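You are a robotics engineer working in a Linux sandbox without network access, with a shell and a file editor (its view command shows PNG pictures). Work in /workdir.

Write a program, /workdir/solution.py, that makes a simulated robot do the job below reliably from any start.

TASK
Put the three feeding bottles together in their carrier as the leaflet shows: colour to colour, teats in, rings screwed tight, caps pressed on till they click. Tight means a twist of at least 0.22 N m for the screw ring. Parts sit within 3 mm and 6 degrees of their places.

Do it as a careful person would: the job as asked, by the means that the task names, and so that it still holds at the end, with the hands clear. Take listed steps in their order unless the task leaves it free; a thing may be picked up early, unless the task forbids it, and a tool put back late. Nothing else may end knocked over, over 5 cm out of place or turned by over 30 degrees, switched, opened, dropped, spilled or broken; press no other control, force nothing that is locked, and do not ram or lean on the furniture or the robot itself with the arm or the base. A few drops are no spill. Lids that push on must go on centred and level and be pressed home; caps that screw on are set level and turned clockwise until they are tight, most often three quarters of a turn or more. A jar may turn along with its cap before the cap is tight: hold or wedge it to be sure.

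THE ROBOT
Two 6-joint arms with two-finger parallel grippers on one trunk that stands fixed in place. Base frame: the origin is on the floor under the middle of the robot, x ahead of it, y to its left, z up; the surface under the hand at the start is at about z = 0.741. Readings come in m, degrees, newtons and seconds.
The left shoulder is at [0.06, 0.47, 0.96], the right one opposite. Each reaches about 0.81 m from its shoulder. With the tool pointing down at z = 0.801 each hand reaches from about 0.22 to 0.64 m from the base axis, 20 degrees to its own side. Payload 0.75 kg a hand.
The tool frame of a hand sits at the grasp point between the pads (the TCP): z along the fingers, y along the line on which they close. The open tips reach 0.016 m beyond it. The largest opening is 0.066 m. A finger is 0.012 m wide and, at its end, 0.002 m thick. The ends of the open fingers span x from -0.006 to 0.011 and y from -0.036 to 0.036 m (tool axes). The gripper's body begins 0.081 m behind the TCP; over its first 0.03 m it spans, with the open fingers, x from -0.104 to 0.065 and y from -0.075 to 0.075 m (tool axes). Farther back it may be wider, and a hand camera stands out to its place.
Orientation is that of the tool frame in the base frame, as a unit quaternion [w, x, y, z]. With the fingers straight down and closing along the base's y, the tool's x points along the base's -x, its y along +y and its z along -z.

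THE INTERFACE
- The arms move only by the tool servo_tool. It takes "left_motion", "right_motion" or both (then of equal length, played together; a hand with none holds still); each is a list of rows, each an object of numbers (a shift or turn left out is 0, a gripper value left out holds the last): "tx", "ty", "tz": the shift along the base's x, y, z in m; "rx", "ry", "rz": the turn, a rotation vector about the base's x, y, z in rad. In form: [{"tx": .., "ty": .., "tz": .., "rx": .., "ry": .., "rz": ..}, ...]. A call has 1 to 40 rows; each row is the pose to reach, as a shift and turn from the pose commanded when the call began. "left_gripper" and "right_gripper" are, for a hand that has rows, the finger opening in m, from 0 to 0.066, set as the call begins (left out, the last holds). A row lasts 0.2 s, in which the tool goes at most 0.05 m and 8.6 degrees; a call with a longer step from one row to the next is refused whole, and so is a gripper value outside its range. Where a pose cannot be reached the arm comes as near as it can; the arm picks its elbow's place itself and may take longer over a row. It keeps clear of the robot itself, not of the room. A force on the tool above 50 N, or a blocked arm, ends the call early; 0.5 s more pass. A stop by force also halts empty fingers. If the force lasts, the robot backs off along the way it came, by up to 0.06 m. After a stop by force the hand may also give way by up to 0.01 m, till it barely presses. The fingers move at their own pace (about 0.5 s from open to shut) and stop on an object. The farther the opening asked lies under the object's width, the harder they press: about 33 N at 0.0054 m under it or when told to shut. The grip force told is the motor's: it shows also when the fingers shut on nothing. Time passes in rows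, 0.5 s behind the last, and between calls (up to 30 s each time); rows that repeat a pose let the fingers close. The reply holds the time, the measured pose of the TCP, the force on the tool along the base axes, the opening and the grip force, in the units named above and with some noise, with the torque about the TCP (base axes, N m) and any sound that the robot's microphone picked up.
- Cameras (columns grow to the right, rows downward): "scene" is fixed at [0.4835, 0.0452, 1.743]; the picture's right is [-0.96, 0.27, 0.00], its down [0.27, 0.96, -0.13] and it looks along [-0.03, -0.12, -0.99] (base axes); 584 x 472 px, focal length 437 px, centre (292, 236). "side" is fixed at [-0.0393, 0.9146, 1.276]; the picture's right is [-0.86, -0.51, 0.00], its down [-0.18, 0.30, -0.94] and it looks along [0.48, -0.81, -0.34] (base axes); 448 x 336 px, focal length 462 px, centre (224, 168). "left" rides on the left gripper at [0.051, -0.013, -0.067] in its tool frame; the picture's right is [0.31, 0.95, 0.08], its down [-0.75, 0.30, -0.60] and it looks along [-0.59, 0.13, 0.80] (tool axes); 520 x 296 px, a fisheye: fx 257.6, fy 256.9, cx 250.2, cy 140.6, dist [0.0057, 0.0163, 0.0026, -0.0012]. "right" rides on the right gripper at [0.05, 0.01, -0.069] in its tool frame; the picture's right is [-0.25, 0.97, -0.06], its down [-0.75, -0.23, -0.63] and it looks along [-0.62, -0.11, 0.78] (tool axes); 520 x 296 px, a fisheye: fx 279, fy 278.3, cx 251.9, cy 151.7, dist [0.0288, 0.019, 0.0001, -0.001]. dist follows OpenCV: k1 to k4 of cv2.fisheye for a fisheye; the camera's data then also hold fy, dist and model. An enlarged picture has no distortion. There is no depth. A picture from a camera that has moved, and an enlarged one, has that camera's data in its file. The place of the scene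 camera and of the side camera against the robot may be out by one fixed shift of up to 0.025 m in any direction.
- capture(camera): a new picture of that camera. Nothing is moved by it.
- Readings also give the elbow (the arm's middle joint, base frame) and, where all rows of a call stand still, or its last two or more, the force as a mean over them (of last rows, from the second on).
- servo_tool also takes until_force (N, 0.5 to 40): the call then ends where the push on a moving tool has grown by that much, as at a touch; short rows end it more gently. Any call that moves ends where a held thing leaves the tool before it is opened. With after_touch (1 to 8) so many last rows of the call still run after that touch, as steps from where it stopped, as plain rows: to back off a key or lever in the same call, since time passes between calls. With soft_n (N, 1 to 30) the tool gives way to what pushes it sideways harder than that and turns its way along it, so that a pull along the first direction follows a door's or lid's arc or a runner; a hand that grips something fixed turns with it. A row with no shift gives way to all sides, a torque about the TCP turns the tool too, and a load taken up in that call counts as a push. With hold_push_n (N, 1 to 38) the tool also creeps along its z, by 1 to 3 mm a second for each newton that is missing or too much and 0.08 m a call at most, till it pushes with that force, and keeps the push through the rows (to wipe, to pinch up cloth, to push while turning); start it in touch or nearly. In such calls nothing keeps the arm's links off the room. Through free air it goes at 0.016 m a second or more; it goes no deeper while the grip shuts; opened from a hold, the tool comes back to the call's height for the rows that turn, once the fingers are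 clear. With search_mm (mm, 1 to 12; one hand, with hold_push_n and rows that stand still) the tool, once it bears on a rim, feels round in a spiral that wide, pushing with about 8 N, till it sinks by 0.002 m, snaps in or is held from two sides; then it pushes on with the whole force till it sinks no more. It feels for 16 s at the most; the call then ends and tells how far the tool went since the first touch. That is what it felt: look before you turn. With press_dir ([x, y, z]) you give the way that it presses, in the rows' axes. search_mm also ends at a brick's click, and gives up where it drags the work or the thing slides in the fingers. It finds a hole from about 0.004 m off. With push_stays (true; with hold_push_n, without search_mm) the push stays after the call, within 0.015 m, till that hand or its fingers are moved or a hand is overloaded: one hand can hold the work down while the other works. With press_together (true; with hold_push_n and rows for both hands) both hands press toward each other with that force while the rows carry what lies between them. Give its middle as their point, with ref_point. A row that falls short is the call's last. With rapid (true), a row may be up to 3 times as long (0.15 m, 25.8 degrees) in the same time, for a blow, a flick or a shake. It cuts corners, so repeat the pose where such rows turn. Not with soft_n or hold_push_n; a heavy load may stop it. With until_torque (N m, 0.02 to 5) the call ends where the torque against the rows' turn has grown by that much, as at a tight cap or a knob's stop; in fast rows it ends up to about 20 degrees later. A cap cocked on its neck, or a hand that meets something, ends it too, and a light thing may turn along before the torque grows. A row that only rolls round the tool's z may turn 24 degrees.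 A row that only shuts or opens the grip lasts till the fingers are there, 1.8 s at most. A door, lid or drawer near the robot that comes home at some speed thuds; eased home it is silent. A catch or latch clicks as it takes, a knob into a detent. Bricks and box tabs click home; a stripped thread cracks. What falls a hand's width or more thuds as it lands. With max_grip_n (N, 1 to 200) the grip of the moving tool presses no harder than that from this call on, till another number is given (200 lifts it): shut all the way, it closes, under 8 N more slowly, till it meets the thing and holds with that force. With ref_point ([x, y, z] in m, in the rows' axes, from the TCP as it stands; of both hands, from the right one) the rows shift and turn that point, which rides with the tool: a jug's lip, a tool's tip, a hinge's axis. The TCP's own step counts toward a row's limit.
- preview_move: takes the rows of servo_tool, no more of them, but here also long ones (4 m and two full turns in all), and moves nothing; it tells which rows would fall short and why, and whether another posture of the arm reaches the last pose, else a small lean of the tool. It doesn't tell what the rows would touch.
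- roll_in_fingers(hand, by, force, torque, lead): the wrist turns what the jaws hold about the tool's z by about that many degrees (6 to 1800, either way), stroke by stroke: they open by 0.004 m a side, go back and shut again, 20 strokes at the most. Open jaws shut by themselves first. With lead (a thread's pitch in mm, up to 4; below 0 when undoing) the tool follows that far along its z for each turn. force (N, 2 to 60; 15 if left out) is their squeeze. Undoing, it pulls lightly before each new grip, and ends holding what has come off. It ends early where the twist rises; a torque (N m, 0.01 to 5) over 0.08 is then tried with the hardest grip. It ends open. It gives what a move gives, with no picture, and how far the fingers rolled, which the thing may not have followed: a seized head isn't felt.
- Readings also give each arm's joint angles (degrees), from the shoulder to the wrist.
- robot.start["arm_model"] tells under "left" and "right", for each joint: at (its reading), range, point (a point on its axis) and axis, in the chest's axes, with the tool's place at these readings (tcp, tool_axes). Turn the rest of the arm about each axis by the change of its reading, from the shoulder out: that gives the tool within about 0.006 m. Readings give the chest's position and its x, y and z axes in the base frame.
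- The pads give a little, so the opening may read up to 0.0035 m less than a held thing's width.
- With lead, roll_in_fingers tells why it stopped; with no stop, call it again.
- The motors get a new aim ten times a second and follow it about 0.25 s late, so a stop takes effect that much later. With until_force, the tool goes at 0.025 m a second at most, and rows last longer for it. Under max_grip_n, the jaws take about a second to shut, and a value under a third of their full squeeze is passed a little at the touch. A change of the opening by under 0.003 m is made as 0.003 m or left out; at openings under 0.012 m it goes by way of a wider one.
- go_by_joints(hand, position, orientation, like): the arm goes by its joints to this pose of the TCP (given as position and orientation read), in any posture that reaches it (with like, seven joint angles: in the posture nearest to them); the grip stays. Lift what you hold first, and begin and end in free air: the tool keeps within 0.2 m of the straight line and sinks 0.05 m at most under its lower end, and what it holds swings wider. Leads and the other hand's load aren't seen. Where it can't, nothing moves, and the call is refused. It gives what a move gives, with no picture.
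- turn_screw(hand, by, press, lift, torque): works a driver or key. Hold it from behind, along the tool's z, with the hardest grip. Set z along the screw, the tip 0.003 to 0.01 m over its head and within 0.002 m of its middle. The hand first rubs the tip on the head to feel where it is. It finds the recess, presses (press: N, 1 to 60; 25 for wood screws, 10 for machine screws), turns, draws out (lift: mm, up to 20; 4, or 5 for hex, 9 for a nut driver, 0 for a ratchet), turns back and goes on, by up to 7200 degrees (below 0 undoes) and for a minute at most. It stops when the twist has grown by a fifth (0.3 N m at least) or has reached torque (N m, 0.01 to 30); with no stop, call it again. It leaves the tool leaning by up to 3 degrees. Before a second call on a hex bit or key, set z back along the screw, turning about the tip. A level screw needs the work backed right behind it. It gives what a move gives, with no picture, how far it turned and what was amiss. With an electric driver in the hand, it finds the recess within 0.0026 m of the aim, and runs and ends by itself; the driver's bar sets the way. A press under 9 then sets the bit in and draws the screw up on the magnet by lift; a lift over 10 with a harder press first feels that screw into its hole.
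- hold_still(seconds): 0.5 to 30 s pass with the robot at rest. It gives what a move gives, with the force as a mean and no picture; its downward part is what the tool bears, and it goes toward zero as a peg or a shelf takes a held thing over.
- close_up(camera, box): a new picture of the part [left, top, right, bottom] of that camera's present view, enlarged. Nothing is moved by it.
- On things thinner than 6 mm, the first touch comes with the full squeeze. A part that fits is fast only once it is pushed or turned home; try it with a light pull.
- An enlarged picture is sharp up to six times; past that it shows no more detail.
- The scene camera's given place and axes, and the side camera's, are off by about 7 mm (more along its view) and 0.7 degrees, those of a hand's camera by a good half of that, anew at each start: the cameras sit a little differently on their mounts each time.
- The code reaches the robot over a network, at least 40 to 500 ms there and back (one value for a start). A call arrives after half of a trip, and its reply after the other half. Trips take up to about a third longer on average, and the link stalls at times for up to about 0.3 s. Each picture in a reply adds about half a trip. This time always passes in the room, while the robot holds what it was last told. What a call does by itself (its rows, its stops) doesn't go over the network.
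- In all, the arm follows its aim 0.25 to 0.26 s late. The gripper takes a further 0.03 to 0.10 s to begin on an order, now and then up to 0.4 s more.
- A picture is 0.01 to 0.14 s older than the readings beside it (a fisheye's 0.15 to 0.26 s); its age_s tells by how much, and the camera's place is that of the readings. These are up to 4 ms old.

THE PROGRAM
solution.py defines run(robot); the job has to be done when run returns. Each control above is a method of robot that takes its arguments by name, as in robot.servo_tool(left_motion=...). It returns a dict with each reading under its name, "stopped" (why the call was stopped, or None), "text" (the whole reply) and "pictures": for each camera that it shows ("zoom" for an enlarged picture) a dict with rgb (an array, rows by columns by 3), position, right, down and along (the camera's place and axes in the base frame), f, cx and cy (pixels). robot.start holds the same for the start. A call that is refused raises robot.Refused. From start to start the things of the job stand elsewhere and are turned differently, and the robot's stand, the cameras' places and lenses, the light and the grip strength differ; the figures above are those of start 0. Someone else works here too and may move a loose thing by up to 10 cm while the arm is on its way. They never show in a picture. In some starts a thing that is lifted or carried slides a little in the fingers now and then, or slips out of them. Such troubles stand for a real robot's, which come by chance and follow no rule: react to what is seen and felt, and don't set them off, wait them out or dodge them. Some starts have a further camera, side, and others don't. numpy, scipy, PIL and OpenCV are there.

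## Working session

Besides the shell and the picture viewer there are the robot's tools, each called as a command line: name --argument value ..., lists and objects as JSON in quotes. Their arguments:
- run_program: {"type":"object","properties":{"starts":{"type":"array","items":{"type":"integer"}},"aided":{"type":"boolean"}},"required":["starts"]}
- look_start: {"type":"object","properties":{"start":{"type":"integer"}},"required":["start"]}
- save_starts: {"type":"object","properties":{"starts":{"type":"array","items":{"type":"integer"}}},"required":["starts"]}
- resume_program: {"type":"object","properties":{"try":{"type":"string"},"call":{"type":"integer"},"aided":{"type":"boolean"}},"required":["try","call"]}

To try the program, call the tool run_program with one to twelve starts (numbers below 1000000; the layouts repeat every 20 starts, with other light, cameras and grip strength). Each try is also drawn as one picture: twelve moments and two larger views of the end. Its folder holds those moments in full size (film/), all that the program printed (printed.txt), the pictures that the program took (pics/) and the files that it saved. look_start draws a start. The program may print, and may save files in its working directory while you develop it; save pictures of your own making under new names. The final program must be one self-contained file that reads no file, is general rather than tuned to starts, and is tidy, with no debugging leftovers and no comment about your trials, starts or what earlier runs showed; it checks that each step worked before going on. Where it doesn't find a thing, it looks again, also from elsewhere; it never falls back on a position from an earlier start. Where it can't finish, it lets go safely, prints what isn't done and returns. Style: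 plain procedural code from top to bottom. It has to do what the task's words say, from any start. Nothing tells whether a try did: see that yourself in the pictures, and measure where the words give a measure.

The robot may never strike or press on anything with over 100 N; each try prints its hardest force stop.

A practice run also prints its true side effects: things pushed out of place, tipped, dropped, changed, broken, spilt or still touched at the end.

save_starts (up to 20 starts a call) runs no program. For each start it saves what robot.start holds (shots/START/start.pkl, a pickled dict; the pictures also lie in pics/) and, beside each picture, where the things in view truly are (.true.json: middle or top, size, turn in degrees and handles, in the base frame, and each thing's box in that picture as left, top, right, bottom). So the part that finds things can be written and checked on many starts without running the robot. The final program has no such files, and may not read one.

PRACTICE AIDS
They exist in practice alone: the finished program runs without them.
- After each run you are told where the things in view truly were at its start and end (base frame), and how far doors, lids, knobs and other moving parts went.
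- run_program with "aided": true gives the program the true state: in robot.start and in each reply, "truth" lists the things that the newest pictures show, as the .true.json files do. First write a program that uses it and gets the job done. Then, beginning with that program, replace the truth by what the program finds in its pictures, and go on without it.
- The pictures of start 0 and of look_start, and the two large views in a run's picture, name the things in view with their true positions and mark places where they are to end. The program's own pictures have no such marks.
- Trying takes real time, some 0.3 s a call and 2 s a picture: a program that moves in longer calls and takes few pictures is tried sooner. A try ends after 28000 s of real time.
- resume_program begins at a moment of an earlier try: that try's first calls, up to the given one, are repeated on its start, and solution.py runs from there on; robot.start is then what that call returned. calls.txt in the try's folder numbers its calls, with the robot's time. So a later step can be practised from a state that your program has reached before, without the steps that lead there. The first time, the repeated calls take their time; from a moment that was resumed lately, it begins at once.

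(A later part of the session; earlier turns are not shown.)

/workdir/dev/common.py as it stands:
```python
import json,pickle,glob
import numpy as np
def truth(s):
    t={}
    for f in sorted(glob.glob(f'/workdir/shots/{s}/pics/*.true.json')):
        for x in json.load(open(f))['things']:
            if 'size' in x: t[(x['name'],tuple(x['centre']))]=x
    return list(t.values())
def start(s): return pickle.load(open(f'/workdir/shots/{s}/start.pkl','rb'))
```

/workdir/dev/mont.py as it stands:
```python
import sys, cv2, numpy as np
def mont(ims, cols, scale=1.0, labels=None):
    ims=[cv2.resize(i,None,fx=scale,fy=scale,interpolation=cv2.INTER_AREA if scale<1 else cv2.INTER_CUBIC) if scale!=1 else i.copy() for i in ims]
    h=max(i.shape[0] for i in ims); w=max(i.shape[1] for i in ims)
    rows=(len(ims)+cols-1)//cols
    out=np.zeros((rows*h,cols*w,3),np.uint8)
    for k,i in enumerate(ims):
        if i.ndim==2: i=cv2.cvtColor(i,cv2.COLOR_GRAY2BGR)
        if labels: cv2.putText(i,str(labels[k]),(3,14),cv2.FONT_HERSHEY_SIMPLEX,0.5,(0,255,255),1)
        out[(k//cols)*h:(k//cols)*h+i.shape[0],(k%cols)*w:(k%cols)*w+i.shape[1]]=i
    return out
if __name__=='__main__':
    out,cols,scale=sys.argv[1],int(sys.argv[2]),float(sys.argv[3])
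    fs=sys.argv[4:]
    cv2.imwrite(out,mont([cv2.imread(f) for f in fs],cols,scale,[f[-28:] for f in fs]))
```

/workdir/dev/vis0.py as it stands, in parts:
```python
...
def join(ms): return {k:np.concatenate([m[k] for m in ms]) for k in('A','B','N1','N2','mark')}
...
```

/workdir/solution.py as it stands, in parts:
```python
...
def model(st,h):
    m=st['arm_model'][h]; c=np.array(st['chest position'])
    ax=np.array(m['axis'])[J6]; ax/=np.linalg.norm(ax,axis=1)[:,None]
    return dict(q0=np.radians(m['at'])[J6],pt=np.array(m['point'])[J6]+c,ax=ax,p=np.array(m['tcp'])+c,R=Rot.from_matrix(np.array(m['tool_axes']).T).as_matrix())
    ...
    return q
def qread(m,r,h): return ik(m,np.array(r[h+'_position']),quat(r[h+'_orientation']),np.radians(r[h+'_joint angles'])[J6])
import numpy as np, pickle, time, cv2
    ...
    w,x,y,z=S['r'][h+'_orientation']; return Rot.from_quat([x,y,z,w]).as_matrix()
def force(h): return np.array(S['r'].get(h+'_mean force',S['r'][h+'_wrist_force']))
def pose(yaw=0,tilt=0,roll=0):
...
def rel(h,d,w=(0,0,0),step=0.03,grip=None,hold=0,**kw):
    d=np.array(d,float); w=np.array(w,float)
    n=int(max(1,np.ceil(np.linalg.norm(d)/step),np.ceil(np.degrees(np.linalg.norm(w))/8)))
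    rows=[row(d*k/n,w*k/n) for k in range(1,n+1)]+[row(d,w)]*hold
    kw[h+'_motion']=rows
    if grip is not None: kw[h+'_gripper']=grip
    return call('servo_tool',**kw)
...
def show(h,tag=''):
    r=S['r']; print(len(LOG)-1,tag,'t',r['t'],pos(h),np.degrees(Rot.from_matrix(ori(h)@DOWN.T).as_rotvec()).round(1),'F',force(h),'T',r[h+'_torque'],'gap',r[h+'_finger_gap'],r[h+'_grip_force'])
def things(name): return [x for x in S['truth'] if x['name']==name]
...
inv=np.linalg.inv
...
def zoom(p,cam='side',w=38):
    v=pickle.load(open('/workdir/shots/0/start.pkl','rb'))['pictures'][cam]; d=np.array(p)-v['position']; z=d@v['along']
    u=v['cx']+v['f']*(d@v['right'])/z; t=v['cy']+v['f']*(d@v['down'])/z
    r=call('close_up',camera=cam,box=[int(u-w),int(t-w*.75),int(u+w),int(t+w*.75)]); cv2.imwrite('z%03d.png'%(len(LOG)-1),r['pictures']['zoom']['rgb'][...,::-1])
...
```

```bash
cd /workdir; python3 dev/mont.py v/a.png 5 0.68 $(for s in $(seq 0 19); do ls shots/$s/pics/*scene.png; done); python3 - <<'EOF'
import pickle
out,SH=pickle.load(open('dev/a5.pkl','rb'))
for k,v in SH.items(): print(k,{a:round(float(b),2) for a,b in v.items()})
import sys; sys.path.insert(0,'dev')
from common import *
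for s in list(range(20))+[36,1016]:
    t=truth(s); st=start(s)
    g=lambda n:[x for x in t if x['name']==n]
    f=lambda n:' '.join('(%.2f %.2f %d)'%(*x['centre'][:2],x['yaw']) for x in g(n))
    print(s,'C',f('bottle carrier'),'BT',f('bottle drying tray'),'RT',f('ring drying tray'),'L',f('leaflet'),'hands',np.round(st['left_position'],2),np.round(st['right_position'],2), sorted({x['name'] for x in t}-{'bottle carrier','bottle drying tray','ring drying tray','leaflet','feeding bottle','bottle teat','screw ring','teat cap'}))
EOF
```

```text
carrier {'pitch': 78.16, 'ro': 33.99, 'ri': 29.05, 'n': 3.91, 'a': 120.0, 'b': 42.53, 'r': 15.37, 'bev': 1.24}
teat {'rs': 13.62, 'rf': 19.84, 'z0': 7.38, 'z1': 8.69, 'rd': 18.01, 'r2': 14.15, 'r3': 11.12, 'rn': 5.69, 'zn': 26.39, 'rb': 6.17, 'r4': 4.55, 'rt': 3.1}
ring {'ro': 25.5, 'zb': 14.89, 'rc': 22.72, 'rt': 20.94, 'ri': 16.15}
cap {'r0': 25.07, 'zb': 7.93, 'r1': 24.77, 'r2': 23.15, 'r3': 20.58, 'r4': 14.71, 'r5': 6.89}
bottle {'a': 26.06, 'n': 4.1, 'b0': 29.75, 'b1': 39.85, 'zs': 70.58, 'a2': 24.75, 'a3': 21.86, 'zn': 84.12, 'rn': 20.07, 'ri': 16.87, 'ab': 23.35}
0 C (0.49 -0.10 100) BT (0.52 0.17 -87) RT (0.49 -0.35 -107) L (0.79 -0.12 -92) hands [0.28 0.06 1.05] [ 0.43 -0.28  0.99] []
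1 C (0.57 -0.16 -97) BT (0.55 0.12 -95) RT (0.46 -0.42 -115) L  hands [0.34 0.08 0.97] [ 0.34 -0.24  1.07] []
2 C (0.55 0.11 143) BT (0.49 0.35 -75) RT (0.56 -0.16 -76) L  hands [0.33 0.25 1.04] [ 0.35 -0.06  0.97] []
3 C (0.55 0.03 40) BT (0.51 0.29 -78) RT (0.55 -0.21 -67) L  hands [0.31 0.18 1.06] [ 0.32 -0.14  1.03] []
4 C (0.59 0.04 119) BT  RT (0.51 -0.23 -89) L  hands [0.31 0.73 1.01] [ 0.33 -0.12  1.04] []
5 C (0.58 -0.06 -59) BT  RT (0.49 -0.34 -103) L  hands [0.35 0.68 1.01] [ 0.35 -0.23  1.06] []
6 C (0.57 0.00 -5) BT (0.56 0.20 -95) RT (0.54 -0.31 -75) L  hands [0.33 0.12 0.99] [ 0.37 -0.2   1.  ] []
7 C (0.52 0.00 -68) BT (0.50 0.32 -94) RT (0.56 -0.25 -93) L  hands [0.37 0.19 1.01] [ 0.33 -0.13  1.04] []
8 C (0.58 0.03 -177) BT (0.59 0.27 -100) RT (0.50 -0.24 -102) L  hands [0.33 0.12 1.03] [ 0.32 -0.14  1.04] []
9 C (0.56 0.07 -122) BT (0.53 0.32 -87) RT (0.56 -0.17 -76) L  hands [0.35 0.23 1.04] [ 0.33 -0.12  1.  ] []
10 C (0.57 0.06 -114) BT (0.55 0.32 -91) RT (0.55 -0.19 -96) L  hands [0.37 0.19 0.99] [ 0.33 -0.12  1.04] []
11 C (0.52 0.03 100) BT (0.51 0.30 -73) RT (0.59 -0.24 -89) L  hands [0.37 0.19 1.03] [ 0.32 -0.14  1.05] []
12 C (0.51 0.03 175) BT (0.51 0.28 -85) RT (0.56 -0.23 -88) L  hands [0.35 0.22 1.06] [ 0.33 -0.14  1.03] []
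13 C (0.53 0.07 107) BT (0.45 0.32 -79) RT (0.58 -0.20 -81) L  hands [0.3  0.19 1.1 ] [ 0.34 -0.1   1.03] []
14 C (0.52 -0.07 153) BT (0.55 0.15 -103) RT (0.52 -0.34 -91) L  hands [0.35 0.06 0.97] [ 0.31 -0.17  1.09] []
15 C (0.50 0.08 80) BT (0.49 0.35 -86) RT  L  hands [0.3  0.18 1.09] [ 0.36 -0.67  1.05] []
16 C (0.41 -0.42 130) BT  RT (0.25 -0.63 -135) L (0.60 -0.61 -131) hands [0.19 0.47 0.91] [ 0.19 -0.47  0.91] []
17 C (0.56 -0.03 152) BT  RT (0.52 -0.31 -87) L  hands [0.35 0.69 1.03] [ 0.32 -0.15  1.03] []
18 C (0.54 0.12 -15) BT (0.53 0.33 -81) RT (0.56 -0.17 -77) L  hands [0.4  0.3  1.08] [ 0.29 -0.04  1.06] []
19 C (0.54 0.03 18) BT (0.55 0.23 -96) RT (0.52 -0.26 -98) L  hands [0.37 0.19 1.  ] [ 0.33 -0.13  1.  ] []
36 C (0.54 0.04 175) BT (0.51 0.28 -79) RT  L  hands [0.32 0.14 1.  ] [ 0.27 -0.09  1.07] []
1016 C (0.41 -0.42 130) BT  RT (0.25 -0.63 -135) L (0.60 -0.61 -131) hands [0.19 0.47 0.91] [ 0.19 -0.47  0.91] []
```

View /workdir/v/a.png

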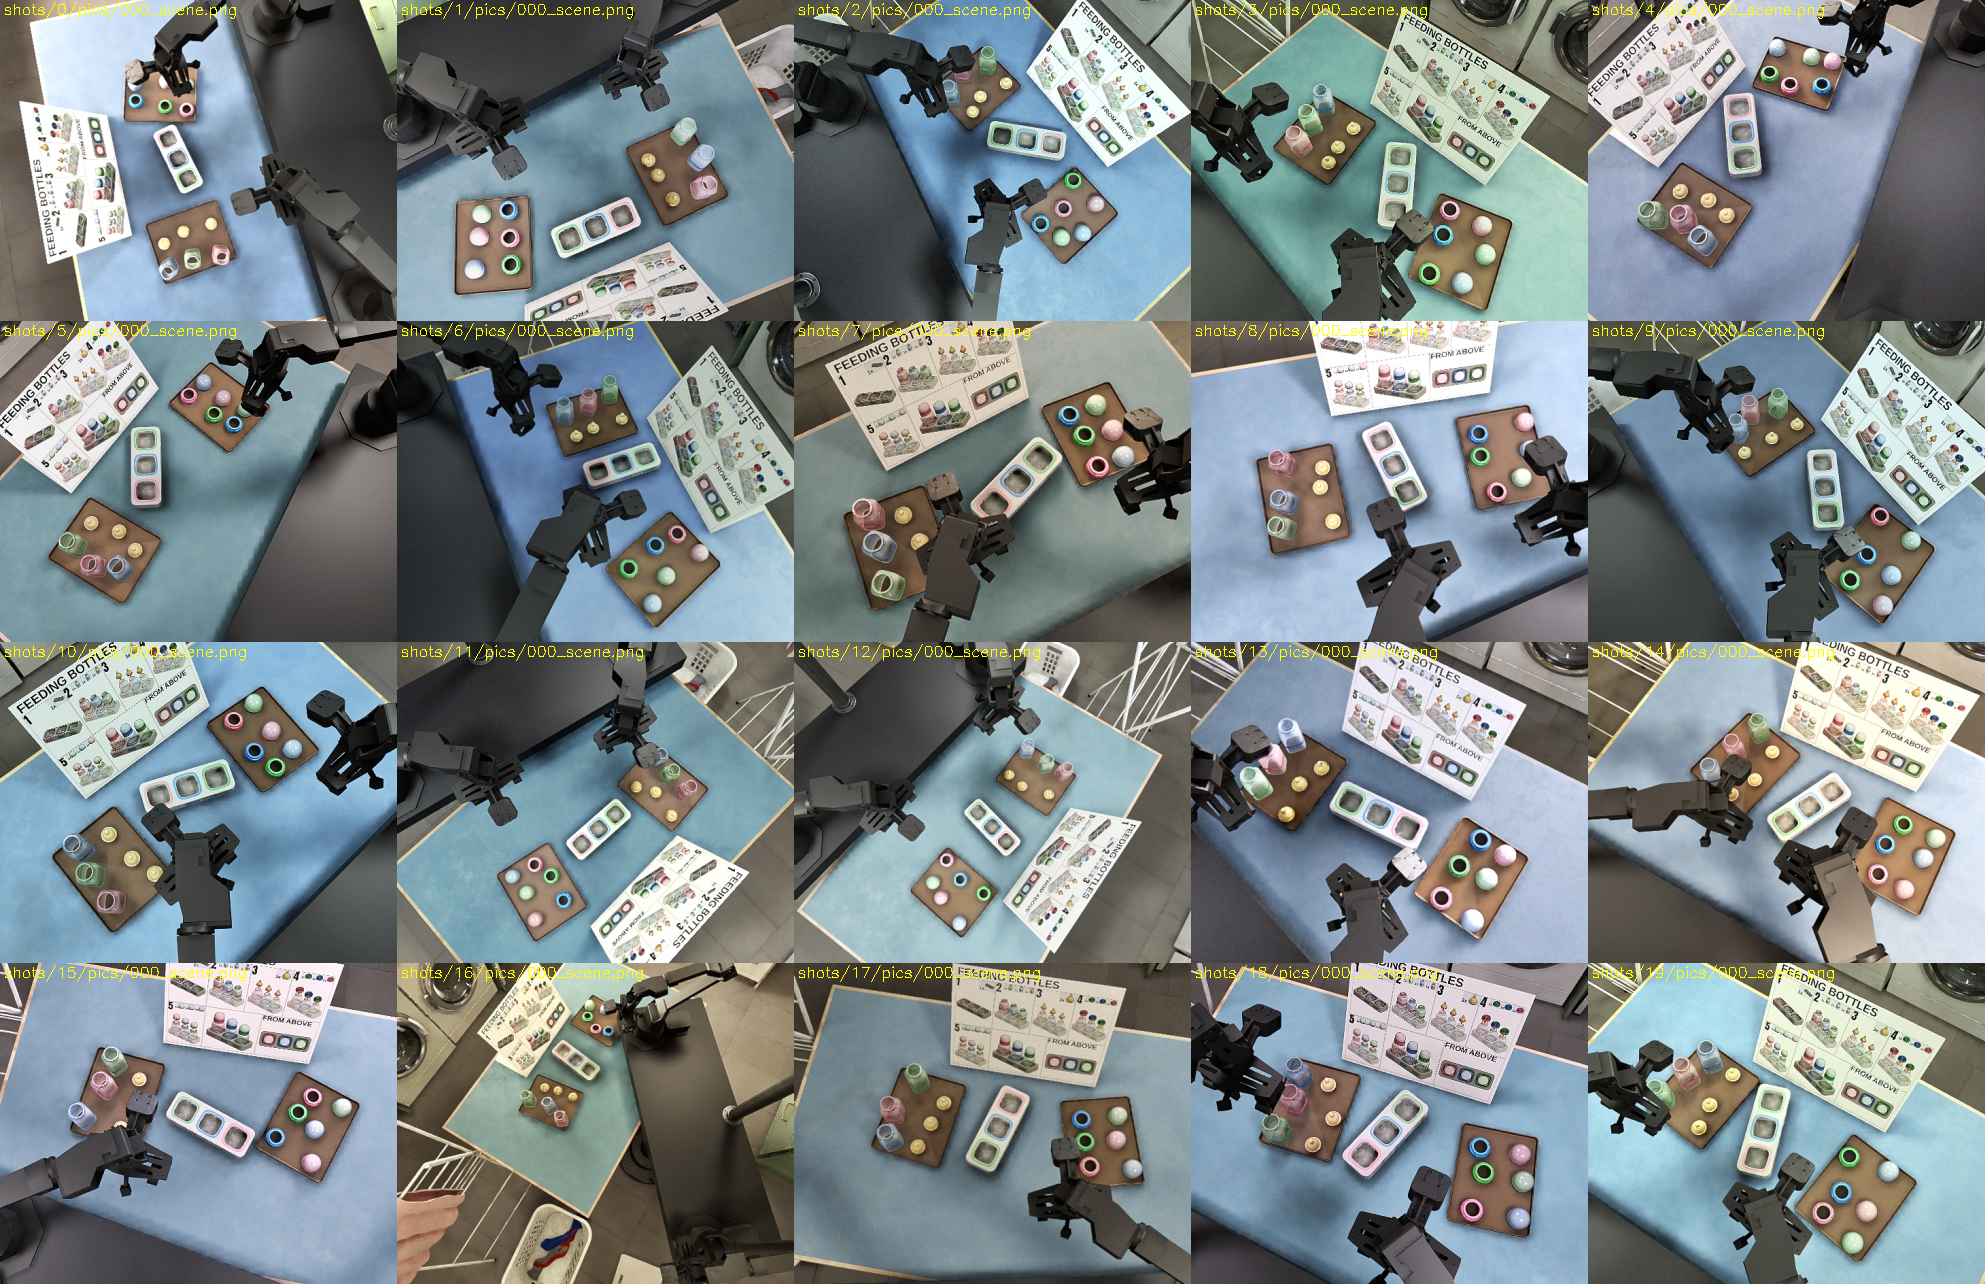

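```bash
mkdir -p /workdir/src; cd /workdir; cat > src/p1_base.py <<'EOF'
"""Puts three feeding bottles together in their carrier: bottles, teats, screw rings, caps."""

from itertools import permutations, product
from types import SimpleNamespace as Record

import cv2
import numpy as np
from numpy.linalg import inv, norm
from scipy.spatial.transform import Rotation

X, Y, Z = np.eye(3)
MM = 0.001
DEG = np.pi / 180

# The joints: how far each trails its command, how stiff it is, and how well the force reading tells its lag.
JOINTS = [0, 1, 3, 4, 5, 6]
JOINT_LAG = np.array([0.12, 0.8, 0.43, 0.07, 0.17, 0.15]) * DEG
JOINT_LAG_DOUBT = np.array([0.4, 0.35, 0.25, 0.2, 0.2, 0.5]) * DEG
JOINT_REVERSAL = np.array([0.04, 0.12, 0.1, 0.1, 0.1, 0.1]) * DEG
JOINT_SAG = np.array([0.0, -0.45, -0.4, 0.0, 0.0, 0.0]) * DEG
JOINT_STIFFNESS = np.array([80.0, 90.0, 90.0, 40.0, 40.0, 15.0])


# ---------------------------------------------------------------- poses

def shift(offset):
    """The pose (or poses) that shifts by the offset."""
    offset = np.asarray(offset, float)
    pose = np.tile(np.eye(4), offset.shape[:-1] + (1, 1))
    pose[..., :3, 3] = offset
    return pose


def turn(axis, angle=1.0):
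    """The pose (or poses) that turns by the rotation vector axis * angle."""
    vector = np.asarray(angle, float)[..., None] * axis
    pose = shift(np.zeros(vector.shape))
    pose[..., :3, :3] = Rotation.from_rotvec(vector.reshape(-1, 3)).as_matrix().reshape(vector.shape + (3,))
    return pose


def twist(six):
    return shift(six[:3]) @ turn(six[3:])


def untwist(pose):
    return np.concatenate([pose[..., :3, 3], Rotation.from_matrix(pose[..., :3, :3]).as_rotvec()], -1)


def apply(pose, points):
    """Points (n x 3) as moved by a pose, or by each of several poses."""
    return points @ np.swapaxes(pose[..., :3, :3], -1, -2) + pose[..., None, :3, 3]


def raised(pose, height):
    return shift(height * Z) @ pose


def lean(pose):
    """The angle between a pose's z axis and the vertical."""
    return np.arccos(np.clip(pose[..., 2, 2], -1, 1))


def bearing(vector):
    return np.arctan2(vector[..., 1], vector[..., 0])


def grid(*values):
    """Every combination of the values, as one flat array for each argument."""
    return [axis.ravel() for axis in np.meshgrid(*values, indexing="ij")]


# ---------------------------------------------------------------- arms

def read_pose(reading, side):
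    pose = shift(reading[side + "_position"])
    pose[:3, :3] = Rotation.from_quat(np.roll(reading[side + "_orientation"], -1)).as_matrix()
    return pose


def told_camera_pose(picture):
    pose = shift(picture["position"])
    axes = np.column_stack([picture["right"], picture["down"], picture["along"]])
    pose[:3, :3] = Rotation.from_matrix(axes).as_matrix()
    return pose


def make_arm(start, side):
    """An arm's measures. Its errors are: six joint offsets, the base's shift, the camera's shift and turn."""
    model = start["arm_model"][side]
    _, shoulder, elbow, _, wrist, _ = np.array(model["point"])[JOINTS]
    upper = elbow - shoulder
    outward = turn(Z, model["at"][0] * DEG)[:3, 0]
    return Record(
        side=side, shoulder=shoulder + start["chest position"],
        upper=norm(upper), fore=norm(wrist - elbow), hand=norm(model["tcp"] - wrist),
        crook=np.arctan2(upper @ outward, upper[2]) - model["at"][1] * DEG,
        limits=np.array(model["range"])[JOINTS] * DEG,
        mount=inv(read_pose(start, side)) @ told_camera_pose(start["pictures"][side]),
        errors=np.zeros(15), lagging=np.zeros(6), held=None, hold=None, parked=False)


def forward(arm, joints):
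    q = np.moveaxis(joints, -1, 0)
    return (shift(arm.shoulder) @ turn(Z, q[0]) @ turn(Y, q[1] + arm.crook) @ shift(arm.upper * Z)
            @ turn(Y, q[2] - arm.crook) @ shift(arm.fore * Z)
            @ turn(Z, q[3]) @ turn(Y, q[4]) @ turn(Z, q[5]) @ shift(arm.hand * Z))


def backward(arm, pose):
    wrist = pose[..., :3, 3] - arm.hand * pose[..., :3, 2] - arm.shoulder
    cosine = ((wrist ** 2).sum(-1) - arm.upper ** 2 - arm.fore ** 2) / (2 * arm.upper * arm.fore)
    bend = np.arccos(np.clip(cosine, -1, np.cos(6 * DEG)))
    pitch = (np.arctan2(norm(wrist[..., :2], axis=-1), wrist[..., 2])
             - np.arctan2(arm.fore * np.sin(bend), arm.upper + arm.fore * np.cos(bend)))
    rest = inv(turn(Z, bearing(wrist)) @ turn(Y, pitch + bend)) @ pose
    return np.stack([bearing(wrist), pitch - arm.crook, bend + arm.crook, bearing(rest[..., :3, 2]),
                     lean(rest), np.arctan2(rest[..., 2, 1], -rest[..., 2, 0])], -1)


def true_pose(arm, joints):
    """Where the tool truly is at these joint readings."""
    return shift(arm.errors[6:9]) @ forward(arm, joints + arm.errors[:6])


def joints_for(arm, pose):
    """The joint readings at which the tool truly has this pose."""
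    return backward(arm, shift(-arm.errors[6:9]) @ pose) - arm.errors[:6]


def joints_now(job, arm):
    return backward(arm, read_pose(job.reading, arm.side))


def tool_now(job, arm):
    return true_pose(arm, joints_now(job, arm))


def gap_now(job, arm):
    return job.reading[arm.side + "_finger_gap"]


def strain(arm, pose):
    """How awkward a tool pose is: 0 when easy, 1 with the arm nearly straight, infinite out of reach."""
    joints = joints_for(arm, pose)
    bend = joints[..., 2] - arm.crook
    within = ((joints > arm.limits[:, 0] + 3 * DEG) & (joints < arm.limits[:, 1] - 3 * DEG)).all(-1)
    usable = within & (bend > 22 * DEG) & (bend < 152 * DEG) & (joints[..., 4] > 15 * DEG)
    return np.where(usable, np.clip((62 * DEG - bend) / (40 * DEG), 0, 1) ** 2, np.inf)


# ---------------------------------------------------------------- moving

def servo(job, arm, steps, gap=None, **options):
    """One servo_tool call; each step is a shift and a rotation vector from the commanded pose."""
    names = ("tx", "ty", "tz", "rx", "ry", "rz")
    options[arm.side + "_motion"] = [dict(zip(names, map(float, step))) for step in steps]
    if gap is not None:
        options[arm.side + "_gripper"] = float(gap)
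    job.reading = job.robot.servo_tool(**options)
    arm.parked = False
    if arm.held:
        arm.held.pose = tool_now(job, arm) @ arm.hold
    return job.reading


def command_lead(job, arm, joints):
    """How far the joints' command is ahead of them, from their last movement and the motors' torque."""
    force = job.reading.get(arm.side + "_mean force", job.reading[arm.side + "_wrist_force"])
    wrench = np.concatenate([force, job.reading[arm.side + "_torque"]])
    wrist = forward(arm, joints + 1e-5 * np.eye(7, 6)) @ shift(-arm.hand * Z)
    felt = -(steps_from(wrist[6], wrist[:6]) / 1e-5) @ wrench / JOINT_STIFFNESS
    return np.clip(arm.lagging * JOINT_LAG, felt - JOINT_LAG_DOUBT, felt + JOINT_LAG_DOUBT)


def steps_from(origin, poses):
    """Shifts and rotation vectors, in base axes, that lead from one pose to others."""
    steps = untwist(poses @ inv(origin))
    steps[..., :3] = poses[..., :3, 3] - origin[..., :3, 3]
    return steps


def path_through(arm, corners, pace):
    """Tool poses along straight lines through the corners, one a row, easing in and out."""
    corners = np.array(corners)
    joints = joints_for(arm, corners)
    legs = steps_from(corners[:-1], corners[1:])
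    swing = np.maximum(norm(legs[:, 3:], axis=1), abs(np.diff(joints[:, 5])))
    marks = np.cumsum(np.r_[0, np.maximum(norm(legs[:, :3], axis=1), 0.28 * swing) + 1e-6])
    way = [marks[-1]]
    while way[0] > 0:
        way.insert(0, way[0] - min(pace, 1 * MM + 1.2 * (marks[-1] - way[0]), 8 * MM + 0.5 * way[0]))
    between = np.column_stack([np.interp(way[1:], marks, column) for column in np.c_[joints, corners[:, :3, 3]].T])
    path = true_pose(arm, between[:, :6])
    path[:, :3, 3] = between[:, 6:]
    return path


def move(job, arm, goals, pace=0.04, **options):
    """Takes the tool through the goals, leading each joint by its lag. False if the move was stopped."""
    joints = joints_now(job, arm)
    commands = [joints + command_lead(job, arm, joints)]
    for target in joints_for(arm, path_through(arm, [true_pose(arm, joints), *goals], pace)):
        arm.lagging = np.clip(arm.lagging + (target - joints) / JOINT_REVERSAL, -1, 1)
        joints = target
        command = target + arm.lagging * JOINT_LAG
        step = steps_from(forward(arm, commands[-1]), forward(arm, command))
        rows = int(max(norm(step[:3]) / 0.047, norm(step[3:]) / (8.3 * DEG))) + 1
        commands.extend(np.linspace(commands[-1], command, rows + 1)[1:])
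    poses = forward(arm, np.array(commands + commands[-1:]) + JOINT_SAG)
    for first in range(0, len(poses) - 1, 40):
        if servo(job, arm, steps_from(poses[first], poses[first + 1:first + 41]), **options)["stopped"]:
            return False
    return True
EOF
cat > dev/log.py <<'EOF'


import pickle as _pickle, time as _time
_run=run
def run(robot):
    LOG=[('start',{},robot.start)]
    def wrap(name):
        def f(**kw):
            r=getattr(robot,name)(**kw); LOG.append((name,kw,r))
            if r.get('stopped') or r.get('heard'): print('      [%d] stopped: %s; heard: %s'%(len(LOG)-1,(r.get('stopped') or '')[:150],r.get('heard')))
            return r
        return f
    proxy=Record(start=robot.start,Refused=robot.Refused,LOG=LOG,**{n:wrap(n) for n in('servo_tool','capture','close_up','hold_still','preview_move','go_by_joints')})
    try: _run(proxy)
    finally:
        _pickle.dump(LOG,open('log.pkl','wb')); print('cpu %.0f s'%_time.process_time())
EOF
cat > dev/c1.py <<'EOF'

def park_pose(arm,az=55):
    a=-np.sign(arm.shoulder[1])*az*DEG
    return shift(arm.shoulder)@turn(Z,a)@shift([0.17,0,0.03])@turn(Y,np.pi)
WISH=[(0,0,0,0,.22),(1,0,0,-100,.22),(1,-15,20,-30,.22),(0,30,0,0,.22),(0,15,-20,40,.24),(1,0,0,110,.22),(1,30,20,-20,.28),(0,0,-20,-60,.3)]
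def run(robot):
    job=Record(robot=robot,reading=robot.start)
    arms=[make_arm(robot.start,s) for s in('left','right')]
    for arm in arms: move(job,arm,[raised(tool_now(job,arm),0.02),park_pose(arm)])
    r=robot.capture(camera='scene'); pic=r['pictures']['scene']; T=r['truth']; G={x['name']:np.array(x['centre']) for x in T}
    for n in('bottle carrier','bottle drying tray','ring drying tray'):
        c=apply(inv(told_camera_pose(pic)),G[n][None])[0]; u=c[:2]/c[2]*pic['f']+[pic['cx'],pic['cy']]; w=np.array([0.22,0.22*472/584])/c[2]*pic['f']
        u=np.clip(u,w,[584,472]-w)
        robot.close_up(camera='scene',box=[int(x) for x in np.r_[u-w,u+w]])
    for arm in arms:
        tray=min((G['bottle drying tray'],G['ring drying tray']),key=lambda p:norm(p-arm.shoulder))
        if norm(tray-arm.shoulder)>0.75: continue
        if norm((tray-arm.shoulder)[:2])<0.35: tray=G['bottle drying tray']
        for k,out,side,yaw,dist in WISH:
            aim=[tray*.7+G['bottle carrier']*.3,G['bottle carrier']*.6+tray*.4][k]
            az=bearing(aim-arm.shoulder)
            R=turn(Z,az)@turn(X,side*DEG)@turn(Y,np.pi-out*DEG)@turn(Z,yaw*DEG)
            for d in np.arange(dist,0.6,0.01):
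                P=shift(aim)@R@shift(-apply(arm.mount,np.array([[0,-0.25*d,d]]))[0])
                if P[2,3]>aim[2]+0.15: break
            while not strain(arm,P)<0.7: P=shift(-0.01*turn(Z,bearing(P[:3,3]-arm.shoulder))[:3,0])@P
            move(job,arm,[P]); print(arm.side,P[:3,3].round(3),(joints_for(arm,P)/DEG).round(),(steps_from(P,tool_now(job,arm))*np.repeat([1000,57.3],3)).round(1))
            robot.capture(camera=arm.side)
        move(job,arm,[park_pose(arm)])
    robot.capture(camera='scene')
    print(' '*1500)
EOF
cat src/p1_base.py dev/c1.py dev/log.py > solution.py
cat > dev/t1.py <<'EOF'
import sys; sys.path.insert(0,'dev'); sys.path.insert(0,'.')
from common import *
from solution import *
np.set_printoptions(precision=2,suppress=True,linewidth=200)
for s in range(0,20,2):
    st=start(s)
    for h in('left','right'):
        a=make_arm(st,h); P=read_pose(st,h); q=backward(a,P)
        print(s,h[0],q/DEG-np.array(st['arm_model'][h]['at'])[JOINTS],np.array([a.upper,a.fore,a.hand])*1000,round(a.crook/DEG,2),'pitch %.2f'%((q[1]+q[2]+q[4])/DEG-180),a.mount[:3,3]*1000,a.mount[:3,2],backward(a,park_pose(a))[[1,2,4]]/DEG, st['pictures'][h]['f'],st['pictures'][h]['rgb'].shape)
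EOF
python3 dev/t1.py
```

```text
0 l [-122.9    52.86  -52.8    -0.19   -0.12 -122.26] [305.89 299.99 199.74] -41.71 pitch 1.08 [ 51.09 -13.23 -67.31] [-0.59  0.13  0.8 ] [17.39 82.01 80.6 ] 257.6 (296, 520, 3)
0 r [ 0.03 -0.04  0.06 -0.03 -0.08  0.02] [305.87 299.92 199.73] 11.23 pitch 1.02 [ 47.77   9.54 -68.72] [-0.62 -0.11  0.78] [-35.53 134.94  80.59] 279.0 (296, 520, 3)
2 l [-76.89   7.28  -7.31   0.1   -0.01 -76.8 ] [305.89 299.96 199.82] 3.9 pitch 0.81 [ 53.6   -9.5  -70.17] [-0.59  0.1   0.8 ] [-28.21 127.6   80.61] 272.6 (296, 520, 3)
2 r [ 0.05  0.06 -0.16 -0.1   0.09  0.06] [305.88 300.01 199.83] 11.22 pitch 1.01 [ 55.43   8.59 -70.3 ] [-0.6  -0.16  0.79] [-35.55 134.93  80.62] 275.8 (296, 520, 3)
4 l [ 93.75  14.46 -14.53   0.04   0.09  93.54] [305.85 300.05 199.78] -3.18 pitch 1.62 [ 50.18 -19.04 -71.44] [-0.56  0.15  0.81] [-21.15 120.53  80.62] 294.3 (296, 520, 3)
4 r [-0.    0.03 -0.1  -0.02  0.05  0.02] [305.8  300.03 199.83] 11.23 pitch 0.98 [ 48.21  14.65 -67.23] [-0.57 -0.21  0.79] [-35.57 134.93  80.64] 270.7 (296, 520, 3)
6 l [-104.51   37.52  -37.53   -0.23   -0.04 -104.03] [305.81 300.01 199.73] -26.28 pitch 0.96 [ 46.17 -18.14 -69.97] [-0.59  0.15  0.79] [ 1.95 97.43 80.62] 265.7 (296, 520, 3)
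6 r [ 0.01 -0.08  0.11 -0.11 -0.1   0.13] [305.89 300.02 199.73] 11.23 pitch 0.88 [ 45.09  17.32 -72.07] [-0.59 -0.14  0.8 ] [-35.55 134.95  80.6 ] 256.8 (296, 520, 3)
8 l [-104.46   36.55  -36.56    0.18   -0.08 -103.95] [305.84 300.   199.83] -25.32 pitch 0.91 [ 49.19 -10.16 -66.46] [-0.5   0.16  0.85] [ 0.99 98.38 80.63] 278.7 (296, 520, 3)
8 r [-0.04 -0.01 -0.02 -0.   -0.01  0.01] [305.83 300.01 199.73] 11.23 pitch 0.89 [ 51.93  16.37 -69.68] [-0.51 -0.14  0.85] [-35.56 134.95  80.61] 273.8 (296, 520, 3)
10 l [-84.07  21.71 -21.69  -0.08  -0.02 -83.57] [305.81 299.98 199.72] -10.5 pitch 0.89 [ 52.16 -11.44 -66.6 ] [-0.62  0.21  0.76] [-13.83 113.22  80.61] 277.7 (296, 520, 3)
10 r [ 0.02 -0.01  0.02 -0.09 -0.06 -0.02] [305.86 300.01 199.72] 11.23 pitch 0.82 [ 51.79  12.57 -70.14] [-0.52 -0.16  0.84] [-35.55 134.95  80.6 ] 281.8 (296, 520, 3)
12 l [-80.25  13.73 -13.76   0.11  -0.07 -80.  ] [305.83 300.02 199.72] -2.59 pitch 0.81 [ 49.   -11.98 -71.94] [-0.57  0.17  0.8 ] [-21.74 121.13  80.61] 279.6 (296, 520, 3)
12 r [ 0.06  0.02 -0.1  -0.1   0.02  0.11] [305.85 299.96 199.73] 11.23 pitch 0.91 [ 45.67  16.44 -66.87] [-0.62 -0.21  0.75] [-35.55 134.95  80.6 ] 263.3 (296, 520, 3)
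14 l [-109.64   57.25  -57.28   -0.03   -0.   -108.98] [305.86 299.94 199.73] -46.03 pitch 0.99 [ 50.3  -12.56 -67.18] [-0.56  0.17  0.81] [21.72 77.68 80.6 ] 259.7 (296, 520, 3)
14 r [-0.01 -0.14  0.15 -0.06 -0.12  0.01] [305.85 300.02 199.73] 11.22 pitch 0.91 [ 47.33  10.88 -71.88] [-0.53 -0.19  0.82] [-35.55 134.94  80.61] 278.8 (296, 520, 3)
16 l [-0.65 -0.03  0.23  0.57 -0.25 -0.66] [305.91 299.98 199.73] 11.26 pitch -11.13 [ 55.01 -17.76 -70.42] [-0.64  0.17  0.75] [-35.57 134.98  80.59] 289.5 (296, 520, 3)
16 r [ 0.04 -0.13 -0.05 -0.01  0.16  0.11] [305.87 300.07 199.72] 11.24 pitch -10.78 [ 48.92  14.22 -71.99] [-0.51 -0.18  0.84] [-35.58 134.97  80.61] 291.9 (296, 520, 3)
18 l [-52.47   6.2   -6.2   -0.31   0.03 -52.2 ] [305.82 300.01 199.73] 5.06 pitch 1.08 [ 49.71 -10.39 -68.08] [-0.51  0.18  0.84] [-29.39 128.77  80.61] 262.7 (296, 520, 3)
18 r [ 0.01 -0.04  0.04 -0.04 -0.06  0.04] [305.88 299.95 199.73] 11.22 pitch 1.02 [ 50.27  16.22 -67.37] [-0.6  -0.17  0.78] [-35.53 134.94  80.59] 279.6 (296, 520, 3)
```

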